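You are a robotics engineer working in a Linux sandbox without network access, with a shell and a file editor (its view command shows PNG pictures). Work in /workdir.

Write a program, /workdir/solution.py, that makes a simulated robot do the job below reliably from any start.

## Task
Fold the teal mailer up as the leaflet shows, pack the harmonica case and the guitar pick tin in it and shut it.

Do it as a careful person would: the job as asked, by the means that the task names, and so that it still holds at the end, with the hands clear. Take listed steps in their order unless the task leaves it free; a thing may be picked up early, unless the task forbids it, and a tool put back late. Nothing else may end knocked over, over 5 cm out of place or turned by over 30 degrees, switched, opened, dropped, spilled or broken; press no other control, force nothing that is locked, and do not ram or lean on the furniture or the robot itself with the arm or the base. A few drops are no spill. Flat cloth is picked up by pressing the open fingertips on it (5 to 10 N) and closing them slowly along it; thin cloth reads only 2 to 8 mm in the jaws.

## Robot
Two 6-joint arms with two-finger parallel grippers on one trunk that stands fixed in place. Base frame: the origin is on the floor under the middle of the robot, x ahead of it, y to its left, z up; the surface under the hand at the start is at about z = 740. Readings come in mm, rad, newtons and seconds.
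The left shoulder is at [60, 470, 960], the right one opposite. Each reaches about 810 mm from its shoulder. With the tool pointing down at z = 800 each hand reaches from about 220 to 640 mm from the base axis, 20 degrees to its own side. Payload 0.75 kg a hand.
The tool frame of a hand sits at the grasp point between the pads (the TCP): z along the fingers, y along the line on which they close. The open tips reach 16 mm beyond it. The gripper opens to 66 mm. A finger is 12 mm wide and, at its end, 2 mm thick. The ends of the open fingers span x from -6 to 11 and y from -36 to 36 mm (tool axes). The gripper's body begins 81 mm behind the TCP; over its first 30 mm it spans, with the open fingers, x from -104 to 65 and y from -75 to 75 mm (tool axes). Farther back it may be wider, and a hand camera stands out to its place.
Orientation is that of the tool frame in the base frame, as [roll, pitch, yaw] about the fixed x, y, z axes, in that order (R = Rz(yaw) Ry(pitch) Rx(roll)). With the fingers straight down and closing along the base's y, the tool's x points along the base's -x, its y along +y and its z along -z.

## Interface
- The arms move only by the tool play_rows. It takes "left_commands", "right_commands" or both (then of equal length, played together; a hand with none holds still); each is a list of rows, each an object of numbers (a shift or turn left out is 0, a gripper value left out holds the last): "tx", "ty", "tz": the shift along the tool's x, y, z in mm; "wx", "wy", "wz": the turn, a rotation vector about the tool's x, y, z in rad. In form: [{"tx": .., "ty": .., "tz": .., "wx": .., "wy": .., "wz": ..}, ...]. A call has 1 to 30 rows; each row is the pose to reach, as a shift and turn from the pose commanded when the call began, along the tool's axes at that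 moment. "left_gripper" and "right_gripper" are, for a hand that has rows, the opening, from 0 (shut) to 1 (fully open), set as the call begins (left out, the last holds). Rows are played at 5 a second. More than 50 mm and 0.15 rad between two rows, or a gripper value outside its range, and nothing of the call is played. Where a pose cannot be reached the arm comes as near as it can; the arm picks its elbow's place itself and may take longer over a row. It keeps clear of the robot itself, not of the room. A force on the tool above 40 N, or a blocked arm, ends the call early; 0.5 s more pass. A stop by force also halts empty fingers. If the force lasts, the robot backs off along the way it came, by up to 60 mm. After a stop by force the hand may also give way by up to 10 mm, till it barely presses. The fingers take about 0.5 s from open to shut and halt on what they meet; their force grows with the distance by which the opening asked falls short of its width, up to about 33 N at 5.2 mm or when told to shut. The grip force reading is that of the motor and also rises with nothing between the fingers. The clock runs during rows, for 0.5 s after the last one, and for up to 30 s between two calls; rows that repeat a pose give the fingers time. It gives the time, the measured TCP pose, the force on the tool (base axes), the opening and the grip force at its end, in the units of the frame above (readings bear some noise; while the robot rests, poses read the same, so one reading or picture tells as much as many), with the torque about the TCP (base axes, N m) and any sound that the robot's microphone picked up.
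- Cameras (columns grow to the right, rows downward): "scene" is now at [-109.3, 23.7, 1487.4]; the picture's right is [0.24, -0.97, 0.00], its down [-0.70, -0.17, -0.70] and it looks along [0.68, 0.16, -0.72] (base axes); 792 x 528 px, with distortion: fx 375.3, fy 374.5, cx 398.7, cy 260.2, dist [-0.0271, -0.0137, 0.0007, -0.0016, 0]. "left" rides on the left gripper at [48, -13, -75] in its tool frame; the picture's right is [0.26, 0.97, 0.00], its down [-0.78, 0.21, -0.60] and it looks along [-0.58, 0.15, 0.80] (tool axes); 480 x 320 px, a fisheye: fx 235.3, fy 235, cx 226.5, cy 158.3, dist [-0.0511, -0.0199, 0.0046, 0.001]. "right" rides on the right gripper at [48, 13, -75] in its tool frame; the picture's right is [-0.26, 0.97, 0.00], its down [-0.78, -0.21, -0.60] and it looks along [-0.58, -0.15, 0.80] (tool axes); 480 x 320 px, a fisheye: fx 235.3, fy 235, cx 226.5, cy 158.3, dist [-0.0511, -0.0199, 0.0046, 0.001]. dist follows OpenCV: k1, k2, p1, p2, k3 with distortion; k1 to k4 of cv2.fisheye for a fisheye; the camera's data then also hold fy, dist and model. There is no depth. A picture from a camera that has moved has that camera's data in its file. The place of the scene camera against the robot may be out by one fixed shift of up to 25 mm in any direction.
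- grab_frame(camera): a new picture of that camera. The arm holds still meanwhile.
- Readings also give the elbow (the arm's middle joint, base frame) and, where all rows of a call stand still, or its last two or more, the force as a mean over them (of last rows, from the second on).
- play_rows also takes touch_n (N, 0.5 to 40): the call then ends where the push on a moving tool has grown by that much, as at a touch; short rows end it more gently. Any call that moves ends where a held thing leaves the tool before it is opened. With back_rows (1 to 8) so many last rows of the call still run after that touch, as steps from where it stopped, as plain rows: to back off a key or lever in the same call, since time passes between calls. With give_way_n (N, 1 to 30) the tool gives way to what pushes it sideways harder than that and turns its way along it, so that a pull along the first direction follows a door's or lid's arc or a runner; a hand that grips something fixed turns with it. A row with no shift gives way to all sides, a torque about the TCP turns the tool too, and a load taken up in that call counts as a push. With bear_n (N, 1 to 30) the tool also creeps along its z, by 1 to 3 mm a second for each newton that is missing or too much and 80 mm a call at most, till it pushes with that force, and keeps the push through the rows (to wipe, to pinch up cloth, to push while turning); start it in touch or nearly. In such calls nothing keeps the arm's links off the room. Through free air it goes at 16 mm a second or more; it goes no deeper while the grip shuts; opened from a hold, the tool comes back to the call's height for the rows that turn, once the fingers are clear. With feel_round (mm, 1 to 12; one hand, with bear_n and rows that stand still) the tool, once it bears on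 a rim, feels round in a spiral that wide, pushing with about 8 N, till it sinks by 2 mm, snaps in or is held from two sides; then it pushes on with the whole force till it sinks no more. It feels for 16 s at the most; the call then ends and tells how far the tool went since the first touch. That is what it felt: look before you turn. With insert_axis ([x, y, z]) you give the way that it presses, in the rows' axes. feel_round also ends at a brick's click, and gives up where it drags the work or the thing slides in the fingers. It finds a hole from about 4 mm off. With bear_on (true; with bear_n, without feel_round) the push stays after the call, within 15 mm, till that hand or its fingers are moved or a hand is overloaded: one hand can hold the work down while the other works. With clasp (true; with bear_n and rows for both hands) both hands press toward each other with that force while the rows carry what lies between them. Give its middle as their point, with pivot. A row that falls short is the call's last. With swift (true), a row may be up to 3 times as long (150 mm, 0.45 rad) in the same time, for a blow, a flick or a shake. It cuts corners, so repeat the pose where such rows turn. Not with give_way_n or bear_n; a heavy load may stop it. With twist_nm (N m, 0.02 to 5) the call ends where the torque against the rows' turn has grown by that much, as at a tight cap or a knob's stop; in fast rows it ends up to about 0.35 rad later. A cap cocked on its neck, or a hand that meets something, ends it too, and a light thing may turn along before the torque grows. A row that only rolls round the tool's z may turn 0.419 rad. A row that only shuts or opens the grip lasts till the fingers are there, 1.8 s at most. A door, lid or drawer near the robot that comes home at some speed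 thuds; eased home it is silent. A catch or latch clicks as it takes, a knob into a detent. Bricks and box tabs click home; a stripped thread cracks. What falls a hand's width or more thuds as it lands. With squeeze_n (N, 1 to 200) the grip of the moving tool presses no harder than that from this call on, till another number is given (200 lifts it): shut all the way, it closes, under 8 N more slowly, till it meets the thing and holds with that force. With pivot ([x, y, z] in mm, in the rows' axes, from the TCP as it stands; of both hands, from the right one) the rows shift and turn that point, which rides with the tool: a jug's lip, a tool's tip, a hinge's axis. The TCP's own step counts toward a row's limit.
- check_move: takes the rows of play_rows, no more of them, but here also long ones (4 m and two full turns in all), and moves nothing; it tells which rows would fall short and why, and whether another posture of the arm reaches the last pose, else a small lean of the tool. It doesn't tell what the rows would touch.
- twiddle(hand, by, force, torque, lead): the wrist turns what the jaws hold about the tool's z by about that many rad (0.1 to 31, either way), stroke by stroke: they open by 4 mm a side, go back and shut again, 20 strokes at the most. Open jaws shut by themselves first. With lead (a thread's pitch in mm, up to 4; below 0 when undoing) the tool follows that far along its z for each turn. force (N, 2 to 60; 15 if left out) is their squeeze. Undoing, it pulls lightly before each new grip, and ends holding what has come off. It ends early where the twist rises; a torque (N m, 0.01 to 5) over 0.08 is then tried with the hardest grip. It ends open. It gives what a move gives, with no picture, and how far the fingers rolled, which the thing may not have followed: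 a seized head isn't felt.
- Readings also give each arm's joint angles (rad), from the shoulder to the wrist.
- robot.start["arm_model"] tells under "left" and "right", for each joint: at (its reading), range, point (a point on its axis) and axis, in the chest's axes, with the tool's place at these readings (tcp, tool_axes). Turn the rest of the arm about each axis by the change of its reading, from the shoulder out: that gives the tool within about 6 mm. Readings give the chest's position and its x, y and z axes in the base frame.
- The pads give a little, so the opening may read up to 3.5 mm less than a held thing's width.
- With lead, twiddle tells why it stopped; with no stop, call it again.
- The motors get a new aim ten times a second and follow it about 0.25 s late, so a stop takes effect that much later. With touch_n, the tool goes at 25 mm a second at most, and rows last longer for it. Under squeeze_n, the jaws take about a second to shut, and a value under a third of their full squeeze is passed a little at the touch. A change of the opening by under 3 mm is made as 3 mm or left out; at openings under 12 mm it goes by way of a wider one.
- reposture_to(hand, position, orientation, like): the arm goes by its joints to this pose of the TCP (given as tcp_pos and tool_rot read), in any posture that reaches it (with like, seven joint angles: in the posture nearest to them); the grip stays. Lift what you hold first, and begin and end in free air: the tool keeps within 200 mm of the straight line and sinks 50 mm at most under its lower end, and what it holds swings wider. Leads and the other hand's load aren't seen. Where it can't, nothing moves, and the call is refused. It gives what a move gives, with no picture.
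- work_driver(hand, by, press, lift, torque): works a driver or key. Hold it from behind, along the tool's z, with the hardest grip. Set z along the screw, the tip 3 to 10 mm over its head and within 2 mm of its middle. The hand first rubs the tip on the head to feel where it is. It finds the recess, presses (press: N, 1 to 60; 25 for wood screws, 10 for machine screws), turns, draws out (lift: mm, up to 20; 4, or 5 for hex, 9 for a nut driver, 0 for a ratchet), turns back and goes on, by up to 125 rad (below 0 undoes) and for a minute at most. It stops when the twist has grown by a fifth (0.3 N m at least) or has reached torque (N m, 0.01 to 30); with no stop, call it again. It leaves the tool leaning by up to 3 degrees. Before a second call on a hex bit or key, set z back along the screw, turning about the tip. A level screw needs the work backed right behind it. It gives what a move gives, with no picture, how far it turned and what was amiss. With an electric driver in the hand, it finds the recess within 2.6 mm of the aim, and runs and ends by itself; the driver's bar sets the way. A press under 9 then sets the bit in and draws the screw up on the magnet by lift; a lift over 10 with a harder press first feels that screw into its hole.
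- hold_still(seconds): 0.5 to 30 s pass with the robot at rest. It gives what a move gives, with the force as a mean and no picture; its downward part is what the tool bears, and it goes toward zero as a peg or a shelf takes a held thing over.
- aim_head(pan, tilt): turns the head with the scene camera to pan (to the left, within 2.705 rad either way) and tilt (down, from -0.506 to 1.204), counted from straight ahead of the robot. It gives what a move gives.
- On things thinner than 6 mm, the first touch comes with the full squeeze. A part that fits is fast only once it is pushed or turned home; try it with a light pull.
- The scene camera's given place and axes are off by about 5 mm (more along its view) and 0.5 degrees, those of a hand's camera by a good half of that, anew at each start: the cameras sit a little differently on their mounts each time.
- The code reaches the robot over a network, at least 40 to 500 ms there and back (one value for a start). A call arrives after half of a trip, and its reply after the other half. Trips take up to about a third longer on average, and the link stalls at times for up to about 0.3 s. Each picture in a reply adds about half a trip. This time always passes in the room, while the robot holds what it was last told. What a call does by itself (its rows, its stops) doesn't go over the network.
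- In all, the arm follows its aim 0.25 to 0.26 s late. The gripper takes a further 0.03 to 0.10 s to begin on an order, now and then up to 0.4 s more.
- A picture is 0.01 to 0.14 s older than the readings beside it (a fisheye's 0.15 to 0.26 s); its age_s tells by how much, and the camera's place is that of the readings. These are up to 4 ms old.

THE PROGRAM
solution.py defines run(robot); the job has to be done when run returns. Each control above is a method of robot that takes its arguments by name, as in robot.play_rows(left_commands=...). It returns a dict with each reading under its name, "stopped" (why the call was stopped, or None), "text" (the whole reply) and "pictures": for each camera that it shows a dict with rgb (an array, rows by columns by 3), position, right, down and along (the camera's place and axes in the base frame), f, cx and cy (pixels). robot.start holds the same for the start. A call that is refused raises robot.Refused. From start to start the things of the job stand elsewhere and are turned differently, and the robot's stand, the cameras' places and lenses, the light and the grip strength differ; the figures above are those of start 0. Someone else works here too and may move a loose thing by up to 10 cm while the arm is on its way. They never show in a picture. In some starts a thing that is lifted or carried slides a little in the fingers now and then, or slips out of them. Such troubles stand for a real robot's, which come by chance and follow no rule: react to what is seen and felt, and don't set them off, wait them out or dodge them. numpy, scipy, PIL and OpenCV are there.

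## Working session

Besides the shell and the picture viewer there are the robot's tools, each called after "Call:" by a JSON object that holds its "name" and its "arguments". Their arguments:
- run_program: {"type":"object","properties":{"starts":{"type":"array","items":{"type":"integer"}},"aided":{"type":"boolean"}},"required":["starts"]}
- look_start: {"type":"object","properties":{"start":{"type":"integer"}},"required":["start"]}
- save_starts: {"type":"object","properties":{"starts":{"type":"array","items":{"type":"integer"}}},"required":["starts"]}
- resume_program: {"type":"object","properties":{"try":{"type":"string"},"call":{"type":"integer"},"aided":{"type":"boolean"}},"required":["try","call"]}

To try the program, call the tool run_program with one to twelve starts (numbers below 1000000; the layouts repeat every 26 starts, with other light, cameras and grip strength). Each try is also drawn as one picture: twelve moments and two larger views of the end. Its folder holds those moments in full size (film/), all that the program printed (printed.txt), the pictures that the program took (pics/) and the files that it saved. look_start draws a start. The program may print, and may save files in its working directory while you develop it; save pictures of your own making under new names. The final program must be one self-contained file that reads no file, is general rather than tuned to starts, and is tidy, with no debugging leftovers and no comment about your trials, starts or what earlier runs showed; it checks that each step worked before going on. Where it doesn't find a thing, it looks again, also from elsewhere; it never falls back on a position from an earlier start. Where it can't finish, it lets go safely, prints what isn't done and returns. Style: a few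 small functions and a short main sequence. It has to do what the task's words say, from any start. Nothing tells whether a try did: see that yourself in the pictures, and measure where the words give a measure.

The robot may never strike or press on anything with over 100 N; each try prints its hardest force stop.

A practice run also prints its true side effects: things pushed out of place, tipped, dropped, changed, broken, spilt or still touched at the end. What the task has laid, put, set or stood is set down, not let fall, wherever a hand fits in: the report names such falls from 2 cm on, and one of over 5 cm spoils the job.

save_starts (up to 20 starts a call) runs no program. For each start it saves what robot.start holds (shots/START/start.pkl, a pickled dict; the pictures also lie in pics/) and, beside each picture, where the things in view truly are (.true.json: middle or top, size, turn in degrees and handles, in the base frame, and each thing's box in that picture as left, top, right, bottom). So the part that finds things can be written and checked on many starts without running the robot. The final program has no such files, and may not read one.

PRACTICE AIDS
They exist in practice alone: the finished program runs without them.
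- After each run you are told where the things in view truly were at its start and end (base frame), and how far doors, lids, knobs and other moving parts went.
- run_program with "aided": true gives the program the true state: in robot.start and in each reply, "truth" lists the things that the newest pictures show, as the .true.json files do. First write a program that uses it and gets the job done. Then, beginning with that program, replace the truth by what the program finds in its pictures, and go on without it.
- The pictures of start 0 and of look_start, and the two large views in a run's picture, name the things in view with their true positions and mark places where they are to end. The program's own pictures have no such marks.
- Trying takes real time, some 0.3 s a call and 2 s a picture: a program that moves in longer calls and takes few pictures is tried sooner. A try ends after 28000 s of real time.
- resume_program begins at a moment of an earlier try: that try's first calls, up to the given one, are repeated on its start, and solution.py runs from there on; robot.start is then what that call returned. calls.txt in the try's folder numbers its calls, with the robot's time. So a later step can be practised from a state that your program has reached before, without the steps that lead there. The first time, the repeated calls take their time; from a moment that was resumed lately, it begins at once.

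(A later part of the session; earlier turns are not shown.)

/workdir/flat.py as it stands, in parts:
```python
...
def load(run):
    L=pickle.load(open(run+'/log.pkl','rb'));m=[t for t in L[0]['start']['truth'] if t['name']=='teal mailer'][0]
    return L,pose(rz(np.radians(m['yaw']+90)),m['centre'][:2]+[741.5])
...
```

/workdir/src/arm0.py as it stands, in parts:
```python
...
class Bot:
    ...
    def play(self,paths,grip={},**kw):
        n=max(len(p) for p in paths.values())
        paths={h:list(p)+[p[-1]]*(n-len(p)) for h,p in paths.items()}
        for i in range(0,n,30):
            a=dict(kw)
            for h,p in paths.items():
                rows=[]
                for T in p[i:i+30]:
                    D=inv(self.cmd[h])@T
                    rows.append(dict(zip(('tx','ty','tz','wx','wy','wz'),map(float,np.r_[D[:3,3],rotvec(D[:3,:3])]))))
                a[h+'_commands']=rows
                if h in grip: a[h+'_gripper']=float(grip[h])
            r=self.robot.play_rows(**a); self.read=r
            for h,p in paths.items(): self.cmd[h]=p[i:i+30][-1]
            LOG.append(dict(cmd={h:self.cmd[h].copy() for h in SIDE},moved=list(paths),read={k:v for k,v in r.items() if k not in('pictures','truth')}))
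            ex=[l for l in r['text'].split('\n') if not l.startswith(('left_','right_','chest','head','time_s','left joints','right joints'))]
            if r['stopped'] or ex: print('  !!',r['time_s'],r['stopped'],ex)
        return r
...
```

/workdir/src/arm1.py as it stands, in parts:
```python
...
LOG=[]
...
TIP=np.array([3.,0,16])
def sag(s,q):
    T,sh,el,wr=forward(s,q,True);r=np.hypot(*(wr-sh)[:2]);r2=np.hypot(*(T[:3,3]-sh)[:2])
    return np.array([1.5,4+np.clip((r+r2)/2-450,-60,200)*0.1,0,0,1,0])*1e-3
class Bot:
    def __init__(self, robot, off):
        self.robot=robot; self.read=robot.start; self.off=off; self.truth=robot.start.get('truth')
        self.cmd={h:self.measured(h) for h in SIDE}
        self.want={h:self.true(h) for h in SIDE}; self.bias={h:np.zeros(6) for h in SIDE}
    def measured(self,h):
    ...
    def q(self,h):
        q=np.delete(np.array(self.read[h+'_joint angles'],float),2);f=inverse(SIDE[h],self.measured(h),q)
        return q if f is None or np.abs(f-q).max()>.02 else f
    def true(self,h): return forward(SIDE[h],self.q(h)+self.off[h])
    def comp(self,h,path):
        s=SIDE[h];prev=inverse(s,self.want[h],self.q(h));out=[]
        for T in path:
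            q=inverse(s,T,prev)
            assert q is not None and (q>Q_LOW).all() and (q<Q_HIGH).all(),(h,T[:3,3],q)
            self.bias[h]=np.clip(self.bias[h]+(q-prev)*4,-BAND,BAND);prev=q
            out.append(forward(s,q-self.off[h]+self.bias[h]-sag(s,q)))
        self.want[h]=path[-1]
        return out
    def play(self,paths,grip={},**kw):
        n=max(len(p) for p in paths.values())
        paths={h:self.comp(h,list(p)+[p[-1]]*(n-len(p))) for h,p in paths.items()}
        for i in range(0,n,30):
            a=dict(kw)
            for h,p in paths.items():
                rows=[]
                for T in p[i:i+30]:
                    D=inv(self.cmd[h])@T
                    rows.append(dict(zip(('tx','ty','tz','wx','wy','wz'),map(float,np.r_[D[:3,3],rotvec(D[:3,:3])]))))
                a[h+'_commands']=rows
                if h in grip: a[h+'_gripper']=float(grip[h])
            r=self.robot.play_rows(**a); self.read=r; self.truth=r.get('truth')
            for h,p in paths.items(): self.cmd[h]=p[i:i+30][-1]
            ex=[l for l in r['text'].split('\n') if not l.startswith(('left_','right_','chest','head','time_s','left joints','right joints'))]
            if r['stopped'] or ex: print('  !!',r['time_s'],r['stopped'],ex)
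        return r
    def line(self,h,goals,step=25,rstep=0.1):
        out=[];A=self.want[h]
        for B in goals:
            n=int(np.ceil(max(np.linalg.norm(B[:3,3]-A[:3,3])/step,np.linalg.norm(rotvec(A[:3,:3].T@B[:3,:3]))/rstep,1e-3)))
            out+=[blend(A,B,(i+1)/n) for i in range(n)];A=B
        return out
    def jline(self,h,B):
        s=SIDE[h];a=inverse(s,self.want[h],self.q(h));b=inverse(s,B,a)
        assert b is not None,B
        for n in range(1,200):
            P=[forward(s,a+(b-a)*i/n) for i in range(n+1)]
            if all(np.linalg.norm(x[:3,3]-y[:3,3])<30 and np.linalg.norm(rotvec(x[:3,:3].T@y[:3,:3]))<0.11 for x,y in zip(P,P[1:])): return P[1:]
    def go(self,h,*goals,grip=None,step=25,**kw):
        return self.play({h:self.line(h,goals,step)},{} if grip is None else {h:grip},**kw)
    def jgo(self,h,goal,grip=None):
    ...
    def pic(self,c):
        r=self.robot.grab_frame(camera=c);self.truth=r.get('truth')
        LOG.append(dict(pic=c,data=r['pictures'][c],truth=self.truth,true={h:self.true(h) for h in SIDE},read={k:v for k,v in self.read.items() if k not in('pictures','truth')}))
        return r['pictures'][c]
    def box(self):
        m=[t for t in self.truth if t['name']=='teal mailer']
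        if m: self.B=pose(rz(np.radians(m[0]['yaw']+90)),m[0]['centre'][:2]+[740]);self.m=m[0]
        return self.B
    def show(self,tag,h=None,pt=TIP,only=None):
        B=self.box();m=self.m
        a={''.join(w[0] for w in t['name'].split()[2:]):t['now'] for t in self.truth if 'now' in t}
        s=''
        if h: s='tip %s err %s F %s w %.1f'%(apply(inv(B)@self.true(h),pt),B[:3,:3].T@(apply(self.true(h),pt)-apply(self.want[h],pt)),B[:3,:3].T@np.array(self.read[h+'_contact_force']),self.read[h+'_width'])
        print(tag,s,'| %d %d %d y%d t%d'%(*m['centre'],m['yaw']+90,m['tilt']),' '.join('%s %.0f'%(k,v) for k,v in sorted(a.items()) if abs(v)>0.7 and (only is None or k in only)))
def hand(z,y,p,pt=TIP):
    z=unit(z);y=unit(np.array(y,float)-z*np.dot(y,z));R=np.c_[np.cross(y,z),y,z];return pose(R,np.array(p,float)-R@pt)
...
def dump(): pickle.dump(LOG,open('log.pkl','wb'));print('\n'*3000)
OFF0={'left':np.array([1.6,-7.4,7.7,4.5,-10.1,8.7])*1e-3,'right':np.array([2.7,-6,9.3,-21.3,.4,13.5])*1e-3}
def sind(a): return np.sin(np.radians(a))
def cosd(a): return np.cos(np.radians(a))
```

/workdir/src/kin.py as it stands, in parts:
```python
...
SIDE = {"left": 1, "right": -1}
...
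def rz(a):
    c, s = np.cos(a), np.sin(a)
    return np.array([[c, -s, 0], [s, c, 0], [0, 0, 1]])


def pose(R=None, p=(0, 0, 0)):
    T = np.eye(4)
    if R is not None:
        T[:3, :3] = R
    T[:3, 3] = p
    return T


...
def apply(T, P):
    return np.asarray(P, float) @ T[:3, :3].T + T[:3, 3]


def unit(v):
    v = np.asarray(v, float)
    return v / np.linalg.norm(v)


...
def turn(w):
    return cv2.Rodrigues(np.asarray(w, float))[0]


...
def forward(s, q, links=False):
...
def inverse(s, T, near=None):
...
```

View /workdir/v/a.png

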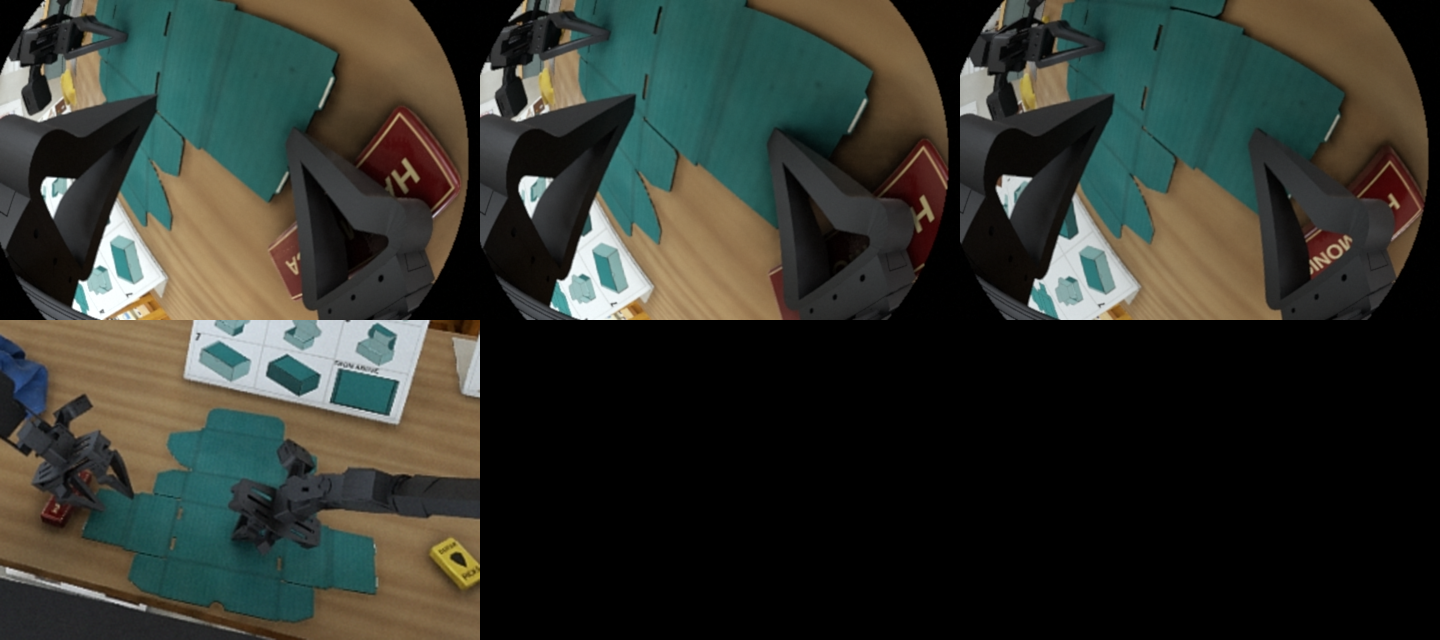

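```bash
cd /workdir; python3 - <<'E'
s=open('src/arm1.py').read()
s=s.replace("            ex=[l","            LOG.append(dict(cmd={h:self.cmd[h].copy() for h in SIDE},moved=list(paths),read={k:v for k,v in r.items() if k not in('pictures','truth')}))\n            ex=[l")
open('src/arm1.py','w').write(s)
E
cat > exp/e3.py <<'E'
def run(robot):
  try:
    b=Bot(robot,OFF0);B=b.box()
    H=lambda z:B@hand([0.1,-0.3,-1],[0,1,0],[0,30,z])
    A=np.array([3,-34,16.])
    def F(v,z,th=20): return B@hand([0,sind(th),-cosd(th)],[0,1,0],[0,-v,z],A)
    b.play({'left':b.jline('left',H(40)),'right':b.jline('right',F(240,40))},{'left':0,'right':1})
    for z in (10,3,-2,-10,-16):
        b.go('left',H(z),step=8)
    b.show('hold %d'%z,'left');B=b.box()
    for z in (10,3,0,-3):
        b.go('right',F(238,z),step=8);b.show('down %d'%z,'right',A)
    b.pic('right')
    for v in (228,224,220,216,212):
        b.go('right',F(v,-3),step=4);b.show('in %d'%v,'right',A)
    b.pic('right')
    for z in (2,6,12,20,30):
        b.go('right',F(212,z),step=4);b.show('up %d'%z,'right',A)
    b.pic('right');b.pic('scene')
  finally: dump()
E
./mk src/kin.py src/arm1.py exp/e3.py
```

```text
(no output)
```

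Call:
{"name": "run_program", "arguments": {"starts": [0], "aided": true}}

```text
start 0: the program ran to its end; ended at 26 s after 24 calls; force stops 1, the hardest at 40 N; side effects: parcel is still touched; picture: runs/007_start0/film.png
truly, at the start (base frame, mm): teal mailer middle [358.0, 16.0, 741.0], turned -89.0 degrees; harmonica case middle [367.0, 301.0, 751.0], turned -97.0 degrees; teal mailer inside top [362.0, 16.0, 743.0], turned -89.0 degrees; guitar pick tin middle [395.0, -320.0, 749.0], turned -50.0 degrees; teal mailer right inner wall middle [362.0, -176.0, 741.0], turned to 0.0 degrees (shut 90.0, open 0.0); teal mailer right wall top middle [361.0, -141.0, 741.0], turned to 0.0 degrees (shut 90.0, open 0.0); teal mailer left wall top middle [355.0, 173.0, 741.0], turned to 0.0 degrees (shut 90.0, open 0.0); teal mailer left outer wall middle [356.0, 137.0, 741.0], turned to -0.0 degrees (shut 90.0, open 0.0); teal mailer left front ear middle [271.0, 123.0, 741.0], turned to -0.0 degrees (shut 90.0, open 0.0); teal mailer left inner wall middle [354.0, 208.0, 741.0], turned to 0.0 degrees (shut 90.0, open 0.0); teal mailer right outer wall middle [361.0, -105.0, 741.0], turned to -0.0 degrees (shut 90.0, open 0.0); teal mailer right back ear middle [445.0, -91.0, 741.0], turned to 0.0 degrees (shut 90.0, open 0.0); teal mailer left back ear middle [441.0, 127.0, 741.0], turned to 0.0 degrees (shut 90.0, open 0.0); teal mailer right front ear middle [275.0, -94.0, 741.0], turned to -0.0 degrees (shut 90.0, open 0.0); teal mailer front wall middle [272.0, 14.0, 741.0], turned to 0.0 degrees (shut 90.0, open 0.0); teal mailer back wall middle [445.0, 18.0, 741.0], turned to -0.0 degrees (shut 90.0, open 0.0)
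truly, at the end (base frame, mm): teal mailer middle [365.0, 6.0, 741.0], turned -89.0 degrees; harmonica case middle [367.0, 301.0, 751.0], turned -97.0 degrees; teal mailer inside top [369.0, 7.0, 743.0], turned -89.0 degrees; guitar pick tin middle [395.0, -320.0, 749.0], turned -50.0 degrees; teal mailer right inner wall middle [369.0, -186.0, 742.0], turned to 0.0 degrees (shut 90.0, open 0.0); teal mailer right wall top middle [368.0, -150.0, 742.0], turned to 0.0 degrees (shut 90.0, open 0.0); teal mailer left outer wall middle [362.0, 127.0, 742.0], turned to 0.0 degrees (shut 90.0, open 0.0); teal mailer back wall middle [451.0, 9.0, 741.0], turned to -0.0 degrees (shut 90.0, open 0.0); teal mailer front wall middle [278.0, 4.0, 742.0], turned to 0.0 degrees (shut 90.0, open 0.0); teal mailer right outer wall middle [368.0, -115.0, 742.0], turned to 0.0 degrees (shut 90.0, open 0.0); teal mailer left back ear middle [447.0, 117.0, 742.0], turned to 0.0 degrees (shut 90.0, open 0.0); teal mailer left front ear middle [277.0, 113.0, 742.0], turned to 0.0 degrees (shut 90.0, open 0.0); teal mailer left wall top middle [361.0, 163.0, 742.0], turned to -0.0 degrees (shut 90.0, open 0.0); teal mailer right back ear middle [452.0, -100.0, 742.0], turned to 0.0 degrees (shut 90.0, open 0.0); teal mailer right front ear middle [282.0, -104.0, 742.0], turned to 0.0 degrees (shut 90.0, open 0.0); teal mailer left inner wall middle [360.0, 198.0, 742.0], turned to -0.0 degrees (shut 90.0, open 0.0)
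truly, parts that move: teal mailer right inner wall turns from 90 (shut) to 0 (open) degrees: 0 at the start, 0 to 0 on the way, 0 at the end; teal mailer right wall top turns from 90 (shut) to 0 (open) degrees: 0 at the start, 0 to 0 on the way, 0 at the end; teal mailer left wall top turns from 90 (shut) to 0 (open) degrees: 0 at the start, 0 to 0 on the way, -0 at the end; teal mailer left outer wall turns from 90 (shut) to 0 (open) degrees: -0 at the start, -0 to -0 on the way, 0 at the end; teal mailer left front ear turns from 90 (shut) to 0 (open) degrees: -0 at the start, -0 to -0 on the way, 0 at the end; teal mailer left inner wall turns from 90 (shut) to 0 (open) degrees: 0 at the start, 0 to 0 on the way, -0 at the end; teal mailer right outer wall turns from 90 (shut) to 0 (open) degrees: -0 at the start, -0 to -0 on the way, 0 at the end; teal mailer right back ear turns from 90 (shut) to 0 (open) degrees: 0 at the start, 0 to 0 on the way, 0 at the end
```

```bash
cd /workdir; ./last
```

```text
/workdir/runs/007_start0
hold -16 tip [ 0.8 30.8  3.5] err [ 6.6 -8.3 19.5] F [-6.6  9.5 22.2] w 0.0 | 364 7 741 y1 t0 
down 10 tip [  -3.9 -239.3    6.3] err [-3.9 -1.3 -3.7] F [-1.8 -1.4  2.5] w 65.9 | 364 7 741 y1 t0 
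down 3 tip [  -3.6 -239.4    0.8] err [-3.6 -1.4 -2.2] F [-3.6 -2.7  7.7] w 65.9 | 364 7 741 y1 t0 
down 0 tip [  -3.6 -239.3    0.6] err [-3.6 -1.3  0.6] F [-4.6 -4.9 12.9] w 65.9 | 364 7 741 y1 t0 
down -3 tip [  -3.4 -239.3    0.5] err [-3.4 -1.3  3.5] F [-8.8 -7.9 22.7] w 65.9 | 364 7 741 y1 t0 
in 228 tip [  -0.5 -236.4    0.6] err [-0.5 -8.4  3.6] F [-15.1 -17.3  28.6] w 65.9 | 364 7 741 y1 t0 
in 224 tip [   0.7 -234.7    0.5] err [  0.7 -10.7   3.5] F [-15.6 -16.7  27.4] w 65.9 | 364 7 741 y1 t0 
  !! 17.0 stopped in row 2 (right hand): the force on the tool passed its limit at 40 N (the readings are from after the stop); the commanded pose is now the measured one ['stops so far: 1, the hardest at 40 N', 'stopped in row 2 (right hand): the force on the tool passed its limit at 40 N (the readings are from after the stop); the commanded pose is now the measured one']
in 220 tip [   1.2 -231.5    0.9] err [  2.2 -12.5   3.9] F [-1.2 -2.   5.6] w 65.9 | 365 6 741 y1 t0 
  !! 18.1 None ['stops so far: 1, the hardest at 40 N']
in 216 tip [   1.2 -231.5    0.9] err [  2.2 -16.5   3.9] F [-1.8 -2.6  5.2] w 65.9 | 365 6 741 y1 t0 
  !! 19.1 None ['stops so far: 1, the hardest at 40 N']
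in 212 tip [   0.7 -226.7    2. ] err [  1.7 -15.8   5. ] F [-2.8 -2.2  1.8] w 65.9 | 365 6 741 y1 t0 
  !! 20.8 None ['stops so far: 1, the hardest at 40 N']
up 2 tip [   3.  -224.3    8.4] err [  4.  -13.3   6.4] F [ 1.6  0.7 -2. ] w 65.9 | 365 6 741 y1 t0 
  !! 21.8 None ['stops so far: 1, the hardest at 40 N']
up 6 tip [   3.7 -223.8   12.3] err [  4.7 -12.8   6.3] F [ 1.   0.9 -2.3] w 65.9 | 365 6 741 y1 t0 
  !! 23.0 None ['stops so far: 1, the hardest at 40 N']
up 12 tip [   3.4 -224.2   18.8] err [  4.3 -13.3   6.8] F [ 1.2  0.5 -3.1] w 65.9 | 365 6 741 y1 t0 
  !! 24.2 None ['stops so far: 1, the hardest at 40 N']
up 20 tip [   2.2 -224.6   27.2] err [  3.2 -13.6   7.2] F [-0.1 -0.2 -2.5] w 65.9 | 365 6 741 y1 t0 
  !! 25.6 None ['stops so far: 1, the hardest at 40 N']
up 30 tip [   2.9 -224.2   36.8] err [  3.9 -13.2   6.8] F [-0.7 -0.1 -4.2] w 65.9 | 365 6 741 y1 t0 
```

View /workdir/v/a.png

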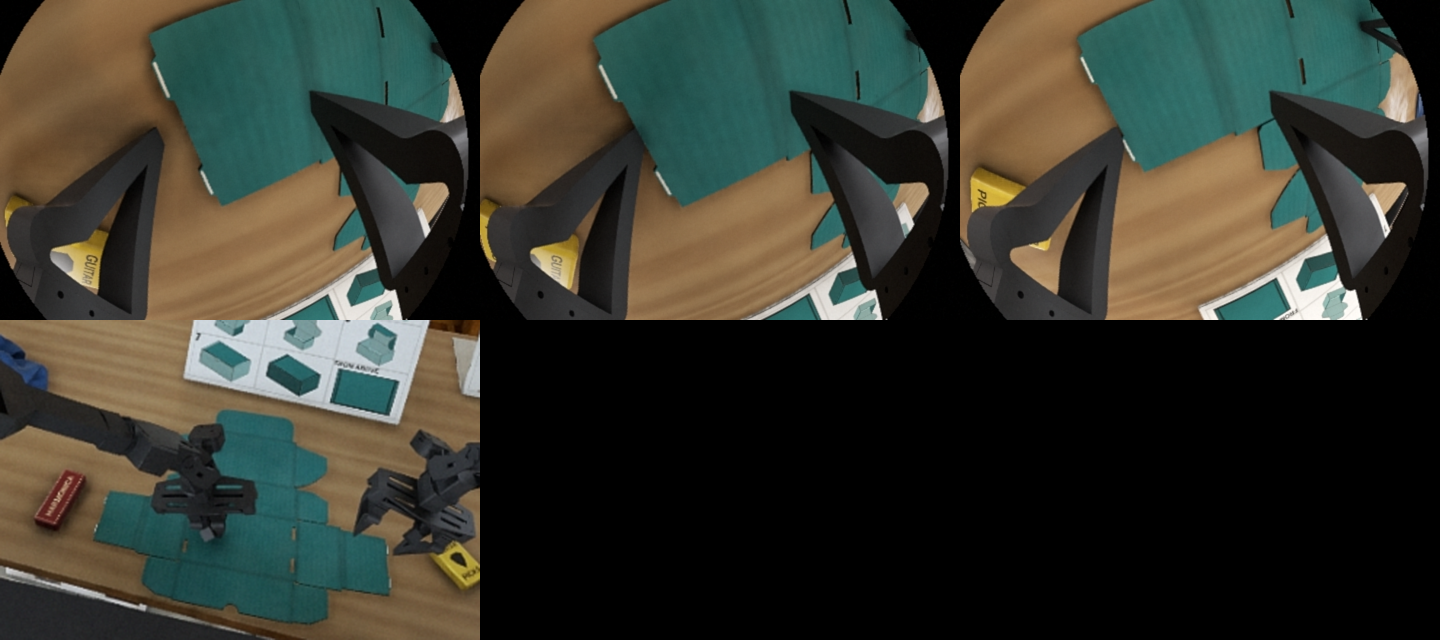

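```bash
cd /workdir; cat >> src/kin.py <<'E'

def jacobian(s, q, point=(0, 0, 0)):
    T, shoulder, elbow, wrist = forward(s, q, True)
    side = rz(-s * q[0])[:, 1]
    fore = unit(wrist - elbow)
    axes = np.array([[0, 0, -s], side, side, -s * fore, turn(-s * q[3] * fore) @ side, -s * T[:3, 2]])
    levers = apply(T, point) - np.array([shoulder, shoulder, elbow, wrist, wrist, wrist])
    return np.vstack([np.cross(axes, levers).T, axes.T])

E
cat > an4.py <<'E'
exec(open('src/kin.py').read())
import pickle
np.set_printoptions(suppress=True,linewidth=200,precision=2)
rows=[]
for run in ['runs/007_start0']:
  for e in pickle.load(open(run+'/log.pkl','rb')):
    if 'moved' not in e or e['read']['stopped']: 
        if 'moved' in e: break
        continue
    for h in e['moved']:
        s=SIDE[h];r=e['read'];q=inverse(s,pose(Rot.from_euler('xyz',r[h+'_tool_rot']).as_matrix(),r[h+'_tcp_pos']));qc=inverse(s,e['cmd'][h],q)
        tau=jacobian(s,q).T@np.r_[np.array(r[h+'_contact_force'])/1000,r[h+'_wrist_torque']]
        print(h[0],((q-qc)*1000).round().astype(int),tau)
E
python3 an4.py
```

```text
l [  0 -10 -10 -10  12  11] [ 0.15 -1.07 -0.62  0.04 -0.06 -0.02]
r [  4 -13  -7  -3   5   6] [-0.32 -0.66 -0.52 -0.05 -0.09 -0.05]
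l [  1 -10  -3 -11   2  16] [-0.16 -1.   -0.64  0.07 -0.09  0.06]
l [ -1 -10  -2 -10   5  14] [-0.07 -1.14 -0.25 -0.01  0.18 -0.03]
l [  0 -19   1 -15  13  20] [-0.24 -4.18  0.01 -0.03  1.01 -0.01]
l [ -1 -28  -4  -7  17   8] [-0.32 -7.32 -0.9   0.06  1.16 -0.02]
l [ -2 -37  -7  -1  17   7] [ 0.11 -8.99 -1.46  0.16  1.19 -0.02]
r [ 4 -8 -2 -4  9  8] [ 0.13 -0.51  0.51 -0.08  0.48 -0.04]
r [  3 -11  -2  -4  12   9] [ 0.09 -2.    0.57 -0.06  0.88  0.05]
r [  1 -19   0  -2  16  16] [-0.41 -3.53  0.5  -0.14  1.12  0.14]
r [ -1 -27   1  -6  22  30] [-0.32 -6.26  0.9  -0.19  2.03  0.23]
r [-26 -28  15   6  22  33] [-1.97 -6.68  4.06 -0.81  3.17  0.49]
r [-33 -28  16   7  20  31] [-1.61 -6.2   4.35 -0.83  3.29  0.46]
```

```bash
cd /workdir
python3 - <<'E'
s=open('src/arm1.py').read()
s=s.replace("    def comp(self,h,path):","    def comp(self,h,path,F=None):")
s=s.replace("        for T in path:\n            q=inverse(s,T,prev)","        F0=self.F[h];F=F0 if F is None else np.array(F,float)\n        for k,T in enumerate(path):\n            q=inverse(s,T,prev);f=(F0+(F-F0)*(k+1)/len(path)) if F.ndim==1 else F[min(k,len(F)-1)]")
s=s.replace("self.bias[h]-sag(s,q)))","self.bias[h]-sag(s,q)+jacobian(s,q,TIP)[:3].T@f/STIFF/1000))")
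s=s.replace("        self.want[h]=path[-1]\n","        self.want[h]=path[-1];self.F[h]=f\n")
s=s.replace("self.bias={h:np.zeros(6) for h in SIDE}","self.bias={h:np.zeros(6) for h in SIDE};self.F={h:np.zeros(3) for h in SIDE}")
s=s.replace("def play(self,paths,grip={},**kw):","def play(self,paths,grip={},F={},**kw):").replace("[p[-1]]*(n-len(p))) for","[p[-1]]*(n-len(p)),F.get(h)) for")
s=s.replace("def go(self,h,*goals,grip=None,step=25,**kw):\n        return self.play({h:self.line(h,goals,step)},{} if grip is None else {h:grip},**kw)","def go(self,h,*goals,grip=None,step=25,F=None,hold=0,**kw):\n        return self.play({h:self.line(h,goals,step)+[goals[-1]]*hold},{} if grip is None else {h:grip},{h:F},**kw)")
s=s.replace("TIP=np","STIFF=np.array([55,290,230,60,110,20.])\nTIP=np")
s=s.replace("'time_s','left joints'","'time_s','stop','left joints'")
s=s.replace("            if r['stopped'] or ex:","            if r['stopped']: raise RuntimeError(r['stopped'])\n            if r['stopped'] or ex:")
open('src/arm1.py','w').write(s)
E
cat > exp/e3.py <<'E'
def run(robot):
  try:
    b=Bot(robot,OFF0);B=b.box();R=B[:3,:3]
    H=lambda z:B@hand([0.1,-0.3,-1],[0,1,0],[0,30,z])
    A=np.array([3,-34,16.])
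    def F(v,z,th=20): return B@hand([0,sind(th),-cosd(th)],[0,1,0],[0,-v,z],A)
    b.play({'left':b.jline('left',H(40)),'right':b.jline('right',F(240,40))},{'left':0,'right':1})
    b.go('left',H(3),step=8)
    b.go('left',H(3),F=[0,0,-16],hold=3)
    b.show('hold','left');B=b.box()
    for z in (10,5,2):
        b.go('right',F(229,z),step=8);b.show('down %d'%z,'right',A)
    for v,z in ((225,2),(222,2),(219,2.5),(218,4),(217,8),(215,14),(212,24),(206,36)):
        b.go('right',F(v,z),step=4);b.show('in %d %d'%(v,z),'right',A)
        if z==8: b.pic('right')
    b.pic('right');b.pic('scene')
  finally: dump()
E
./mk src/kin.py src/arm1.py exp/e3.py
```

```text
(no output)
```

Call:
{"name": "run_program", "arguments": {"starts": [0], "aided": true}}

```text
start 0: the program ran to its end; ended at 20 s after 17 calls; force stops 0; side effects: parcel is still touched; picture: runs/008_start0/film.png
truly, at the start (base frame, mm): teal mailer middle [358.0, 16.0, 741.0], turned -89.0 degrees; harmonica case middle [367.0, 301.0, 751.0], turned -97.0 degrees; teal mailer inside top [362.0, 16.0, 743.0], turned -89.0 degrees; guitar pick tin middle [395.0, -320.0, 749.0], turned -50.0 degrees; teal mailer right inner wall middle [362.0, -176.0, 741.0], turned to 0.0 degrees (shut 90.0, open 0.0); teal mailer right wall top middle [361.0, -141.0, 741.0], turned to 0.0 degrees (shut 90.0, open 0.0); teal mailer left wall top middle [355.0, 173.0, 741.0], turned to 0.0 degrees (shut 90.0, open 0.0); teal mailer left outer wall middle [356.0, 137.0, 741.0], turned to -0.0 degrees (shut 90.0, open 0.0); teal mailer left front ear middle [271.0, 123.0, 741.0], turned to -0.0 degrees (shut 90.0, open 0.0); teal mailer left inner wall middle [354.0, 208.0, 741.0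], turned to 0.0 degrees (shut 90.0, open 0.0); teal mailer right outer wall middle [361.0, -105.0, 741.0], turned to -0.0 degrees (shut 90.0, open 0.0); teal mailer right back ear middle [445.0, -91.0, 741.0], turned to 0.0 degrees (shut 90.0, open 0.0); teal mailer left back ear middle [441.0, 127.0, 741.0], turned to 0.0 degrees (shut 90.0, open 0.0); teal mailer right front ear middle [275.0, -94.0, 741.0], turned to -0.0 degrees (shut 90.0, open 0.0); teal mailer front wall middle [272.0, 14.0, 741.0], turned to 0.0 degrees (shut 90.0, open 0.0); teal mailer back wall middle [445.0, 18.0, 741.0], turned to -0.0 degrees (shut 90.0, open 0.0)
truly, at the end (base frame, mm): teal mailer middle [359.0, 16.0, 741.0], turned -88.0 degrees; harmonica case middle [367.0, 301.0, 751.0], turned -97.0 degrees; teal mailer inside top [363.0, 16.0, 743.0], turned -88.0 degrees; guitar pick tin middle [395.0, -320.0, 749.0], turned -50.0 degrees; teal mailer right inner wall middle [364.0, -176.0, 742.0], turned to -0.2 degrees (shut 90.0, open 0.0); teal mailer right wall top middle [363.0, -141.0, 742.0], turned to -0.3 degrees (shut 90.0, open 0.0); teal mailer right outer wall middle [362.0, -105.0, 742.0], turned to 0.6 degrees (shut 90.0, open 0.0); teal mailer left outer wall middle [356.0, 137.0, 742.0], turned to 0.0 degrees (shut 90.0, open 0.0); teal mailer back wall middle [446.0, 18.0, 741.0], turned to -0.0 degrees (shut 90.0, open 0.0); teal mailer front wall middle [273.0, 14.0, 742.0], turned to 0.0 degrees (shut 90.0, open 0.0); teal mailer left back ear middle [441.0, 127.0, 742.0], turned to 0.0 degrees (shut 90.0, open 0.0); teal mailer left front ear middle [271.0, 123.0, 742.0], turned to 0.0 degrees (shut 90.0, open 0.0); teal mailer right back ear middle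 [447.0, -90.0, 742.0], turned to 0.0 degrees (shut 90.0, open 0.0); teal mailer left wall top middle [355.0, 173.0, 742.0], turned to -0.0 degrees (shut 90.0, open 0.0); teal mailer right front ear middle [277.0, -95.0, 742.0], turned to 0.0 degrees (shut 90.0, open 0.0); teal mailer left inner wall middle [354.0, 208.0, 742.0], turned to -0.0 degrees (shut 90.0, open 0.0)
truly, parts that move: teal mailer right inner wall turns from 90 (shut) to 0 (open) degrees: 0 at the start, -0.2 to 6.9 on the way, -0.2 at the end; teal mailer right wall top turns from 90 (shut) to 0 (open) degrees: 0 at the start, -0.3 to 6.9 on the way, -0.3 at the end; teal mailer left wall top turns from 90 (shut) to 0 (open) degrees: 0 at the start, 0 to 0 on the way, -0 at the end; teal mailer left outer wall turns from 90 (shut) to 0 (open) degrees: -0 at the start, -0 to -0 on the way, 0 at the end; teal mailer left front ear turns from 90 (shut) to 0 (open) degrees: -0 at the start, -0 to -0 on the way, 0 at the end; teal mailer left inner wall turns from 90 (shut) to 0 (open) degrees: 0 at the start, 0 to 0 on the way, -0 at the end; teal mailer right outer wall turns from 90 (shut) to 0 (open) degrees: -0 at the start, -0 to 1.9 on the way, 0.6 at the end; teal mailer right back ear turns from 90 (shut) to 0 (open) degrees: 0 at the start, 0 to 0 on the way, 0 at the end
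```

```bash
cd /workdir; ./last
```

```text
/workdir/runs/008_start0
hold tip [-0.9 31.1  3.5] err [0.1 1.1 0.5] F [ 0.6 -0.3 20. ] w 0.0 | 359 16 741 y1 t0 
down 10 tip [   0.1 -227.9    8.7] err [ 0.1  1.1 -1.3] F [-2.8 -1.1  2.1] w 65.9 | 359 16 741 y1 t0 
down 5 tip [  -0.  -228.     3.9] err [-0.   1.  -1.1] F [-1.8 -1.6  1.4] w 65.9 | 359 16 741 y1 t0 
down 2 tip [   0.3 -227.8    0.9] err [ 0.3  1.2 -1.1] F [-2.  -1.5  2.2] w 65.9 | 359 16 741 y1 t0 
in 225 2 tip [   0.5 -227.2    0.5] err [ 0.5 -2.2 -1.5] F [-4.1 -4.7  5.1] w 65.9 | 359 16 741 y1 t0 
in 222 2 tip [   0.7 -227.1    0.5] err [ 0.7 -5.1 -1.5] F [-5.5 -6.8  6.8] w 65.9 | 359 16 741 y1 t0 
in 219 2 tip [   0.8 -226.8    0.6] err [ 0.8 -7.8 -1.9] F [-6.8 -8.9  7.2] w 65.9 | 359 16 741 y1 t0 
in 218 4 tip [   0.8 -226.8    0.8] err [ 0.8 -8.8 -3.2] F [-2.7 -7.4  0.7] w 65.9 | 359 16 741 y1 t0 
in 217 8 tip [   1.1 -226.7    1.8] err [ 1.1 -9.7 -6.2] F [-0.3 -6.1 -2.9] w 65.9 | 359 16 741 y1 t0 
in 215 14 tip [   2.  -226.2    7.4] err [  2.  -11.2  -6.6] F [-2.4 -7.7 -3.2] w 65.9 | 359 16 741 y1 t0 riw 1 row 2 rwt 1
in 212 24 tip [  -1.1 -224.2   19.3] err [  2.6 -12.2  -4.7] F [-2.5 -6.9 -2.1] w 65.9 | 359 16 741 y2 t0 riw 7 row 1 rwt 7
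in 206 36 tip [  -3.2 -204.5   35.3] err [ 0.4  1.5 -0.7] F [-0.4 -0.6 -2.9] w 65.9 | 359 16 741 y2 t0 
```

View /workdir/v/a.png

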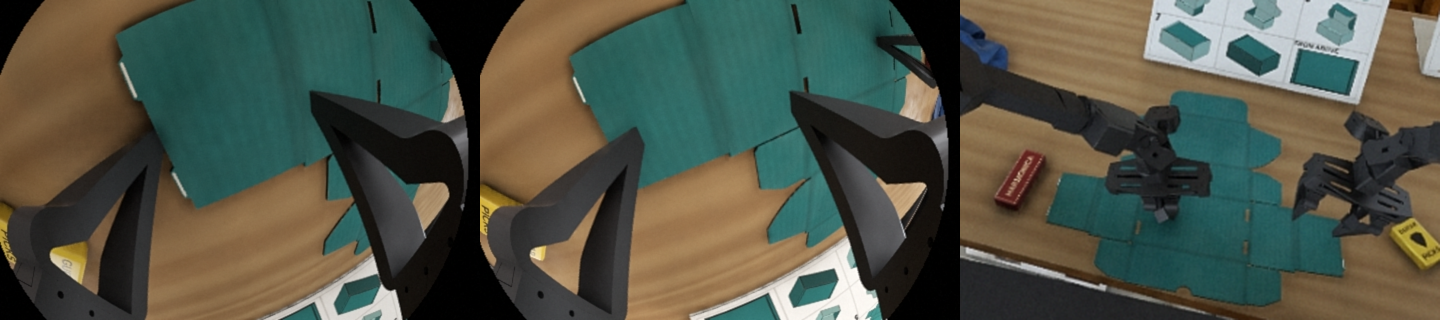

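```bash
cd /workdir; cat > exp/e3.py <<'E'
def run(robot):
  try:
    b=Bot(robot,OFF0);B=b.box();R=B[:3,:3]
    H=lambda z:B@hand([0.1,-0.3,-1],[0,1,0],[0,30,z])
    A=np.array([3,-33,16.])
    def F(v,z,th=20): return B@hand([0,sind(th),-cosd(th)],[0,1,0],[0,-v,z],A)
    b.play({'left':b.jline('left',H(40)),'right':b.jline('right',F(240,40))},{'left':0,'right':1})
    b.go('left',H(3),step=8)
    b.go('left',H(3),F=[0,0,-18],hold=3)
    for th,N,top,dth in ((20,4,30,0),(5,4,30,0),(35,4,30,0),(20,4,50,0),(20,4,80,0)):
        B=b.box();print(th,N,top)
        b.go('right',F(235,30,th),F(230,10,th));b.go('right',F(229,2,th),step=4)
        b.go('right',F(225,2,th),F=R@[0,N,0],hold=2);b.show(' in','right',A)
        al=np.arange(5,top+1,5)
        b.play({'right':[F(157+68*cosd(a),1.5+68*sind(a),th+dth*a) for a in al]},F={'right':[R@[0,N*cosd(a),1-N*sind(a)] for a in al]});b.show(' arc','right',A)
        b.pic('right');a=top
        b.go('right',F(157+80*cosd(a),1.5+80*sind(a),th),F=[0,0,0],hold=3);b.show(' off','right',A)
        b.go('right',F(245,1.5+80*sind(a),th))
    b.pic('scene')
  finally: dump()
E
./mk src/kin.py src/arm1.py exp/e3.py
```

```text
(no output)
```

Call:
{"name": "run_program", "arguments": {"starts": [0], "aided": true}}

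```text
start 0: the program ran to its end; ended at 57 s after 39 calls; force stops 0; side effects: parcel is still touched; picture: runs/009_start0/film.png
truly, at the start (base frame, mm): teal mailer middle [358.0, 16.0, 741.0], turned -89.0 degrees; harmonica case middle [367.0, 301.0, 751.0], turned -97.0 degrees; teal mailer inside top [362.0, 16.0, 743.0], turned -89.0 degrees; guitar pick tin middle [395.0, -320.0, 749.0], turned -50.0 degrees; teal mailer right inner wall middle [362.0, -176.0, 741.0], turned to 0.0 degrees (shut 90.0, open 0.0); teal mailer right wall top middle [361.0, -141.0, 741.0], turned to 0.0 degrees (shut 90.0, open 0.0); teal mailer left wall top middle [355.0, 173.0, 741.0], turned to 0.0 degrees (shut 90.0, open 0.0); teal mailer left outer wall middle [356.0, 137.0, 741.0], turned to -0.0 degrees (shut 90.0, open 0.0); teal mailer left front ear middle [271.0, 123.0, 741.0], turned to -0.0 degrees (shut 90.0, open 0.0); teal mailer left inner wall middle [354.0, 208.0, 741.0], turned to 0.0 degrees (shut 90.0, open 0.0); teal mailer right outer wall middle [361.0, -105.0, 741.0], turned to -0.0 degrees (shut 90.0, open 0.0); teal mailer right back ear middle [445.0, -91.0, 741.0], turned to 0.0 degrees (shut 90.0, open 0.0); teal mailer left back ear middle [441.0, 127.0, 741.0], turned to 0.0 degrees (shut 90.0, open 0.0); teal mailer right front ear middle [275.0, -94.0, 741.0], turned to -0.0 degrees (shut 90.0, open 0.0); teal mailer front wall middle [272.0, 14.0, 741.0], turned to 0.0 degrees (shut 90.0, open 0.0); teal mailer back wall middle [445.0, 18.0, 741.0], turned to -0.0 degrees (shut 90.0, open 0.0)
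truly, at the end (base frame, mm): teal mailer middle [359.0, 15.0, 741.0], turned -89.0 degrees; harmonica case middle [367.0, 301.0, 751.0], turned -97.0 degrees; teal mailer inside top [363.0, 15.0, 743.0], turned -89.0 degrees; guitar pick tin middle [395.0, -320.0, 749.0], turned -50.0 degrees; teal mailer right inner wall middle [364.0, -174.0, 767.0], turned to 0.6 degrees (shut 90.0, open 0.0); teal mailer left outer wall middle [356.0, 136.0, 742.0], turned to 0.0 degrees (shut 90.0, open 0.0); teal mailer back wall middle [446.0, 17.0, 741.0], turned to -0.0 degrees (shut 90.0, open 0.0); teal mailer front wall middle [273.0, 13.0, 742.0], turned to 0.0 degrees (shut 90.0, open 0.0); teal mailer right wall top middle [363.0, -140.0, 758.0], turned to 0.4 degrees (shut 90.0, open 0.0); teal mailer left back ear middle [442.0, 126.0, 742.0], turned to 0.0 degrees (shut 90.0, open 0.0); teal mailer left front ear middle [272.0, 122.0, 742.0], turned to 0.0 degrees (shut 90.0, open 0.0); teal mailer left wall top middle [355.0, 172.0, 742.0], turned to -0.0 degrees (shut 90.0, open 0.0); teal mailer right outer wall middle [362.0, -105.0, 749.0], turned to 13.8 degrees (shut 90.0, open 0.0); teal mailer left inner wall middle [355.0, 207.0, 742.0], turned to -0.0 degrees (shut 90.0, open 0.0); teal mailer right back ear middle [447.0, -92.0, 742.0], turned to 0.0 degrees (shut 90.0, open 0.0); teal mailer right front ear middle [277.0, -96.0, 742.0], turned to 0.0 degrees (shut 90.0, open 0.0)
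truly, parts that move: teal mailer right inner wall turns from 90 (shut) to 0 (open) degrees: 0 at the start, -0.3 to 12.2 on the way, 0.6 at the end; teal mailer right wall top turns from 90 (shut) to 0 (open) degrees: 0 at the start, -0.5 to 12.3 on the way, 0.4 at the end; teal mailer left wall top turns from 90 (shut) to 0 (open) degrees: 0 at the start, 0 to 0 on the way, -0 at the end; teal mailer left outer wall turns from 90 (shut) to 0 (open) degrees: -0 at the start, -0 to -0 on the way, 0 at the end; teal mailer left front ear turns from 90 (shut) to 0 (open) degrees: -0 at the start, -0 to -0 on the way, 0 at the end; teal mailer left inner wall turns from 90 (shut) to 0 (open) degrees: 0 at the start, 0 to 0 on the way, -0 at the end; teal mailer right outer wall turns from 90 (shut) to 0 (open) degrees: -0 at the start, -0 to 39.6 on the way, 13.8 at the end; teal mailer right back ear turns from 90 (shut) to 0 (open) degrees: 0 at the start, 0 to 0 on the way, 0 at the end
```

```bash
cd /workdir; ./last
```

```text
/workdir/runs/009_start0
20 4 30
 in tip [   0.5 -225.5    0.9] err [ 0.5 -0.5 -1.1] F [-3.3 -7.1  7.9] w 65.9 | 359 15 741 y1 t0 
 arc tip [   0.6 -218.8   33.7] err [ 0.6 -2.9 -1.8] F [-1.5 -6.3 -0.7] w 65.9 | 359 15 741 y1 t0 riw 12 row 2 rwt 12
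 off tip [  -1.4 -227.2   40.6] err [-1.4 -1.  -0.9] F [ 2.4  2.3 -2.5] w 65.9 | 359 15 741 y1 t0 
5 4 30
 in tip [   0.7 -225.7    0.4] err [ 0.7 -0.7 -1.6] F [-1.6 -7.5  1.7] w 65.9 | 359 15 741 y1 t0 
 arc tip [   1.  -219.3   33.9] err [ 1.  -3.4 -1.6] F [-0.5 -5.2 -1.6] w 65.9 | 359 15 741 y1 t0 riw 11 row 4 rwt 11
 off tip [  -1.9 -225.9   40.9] err [-1.9  0.3 -0.6] F [ 2.3  2.6 -1.8] w 65.9 | 359 15 741 y1 t0 
35 4 30
 in tip [   1.3 -225.4    1.6] err [ 1.3 -0.4 -0.4] F [-4.  -8.2  4.4] w 65.9 | 359 15 741 y1 t0 
 arc tip [  -4.8 -209.5   36.5] err [-4.8  6.4  1. ] F [-0.5  0.1 -2.9] w 65.9 | 359 15 741 y1 t0 riw 1 rwt 1
 off tip [  -2.5 -225.    41.6] err [-2.5  1.3  0.1] F [ 3.1  1.7 -2.5] w 65.9 | 359 15 741 y1 t0 riw 1 rwt 1
20 4 50
 in tip [  -0.2 -224.9    1.1] err [-0.2  0.1 -0.9] F [-4.3 -6.9  4.3] w 65.9 | 359 15 741 y1 t0 riw 1 rwt 1
 arc tip [  -1.7 -201.2   51.3] err [-1.7 -0.5 -2.3] F [ 0.8 -1.8 -3.5] w 65.9 | 359 15 741 y1 t0 riw 10 row 18 rwt 12
 off tip [  -1.  -209.6   60.9] err [-1.  -1.1 -1.9] F [ 2.8  1.4 -2.6] w 65.9 | 359 15 741 y1 t0 riw 8 row 20 rwt 8
20 4 80
 in tip [   0.8 -223.1    0.9] err [ 0.8  1.9 -1.1] F [-0.8 -5.   1. ] w 65.9 | 359 15 741 y1 t0 row 4
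 arc tip [  -0.5 -171.9   64.6] err [-0.5 -3.1 -3.9] F [-3.  -4.1  1. ] w 65.9 | 359 15 741 y1 t0 riw 11 row 34 rwt 12
 off tip [  -0.1 -170.9   78.6] err [-0.1 -0.1 -1.7] F [-0.4 -0.7 -3.8] w 65.9 | 359 15 741 y1 t0 riw 8 row 40 rwt 9
```

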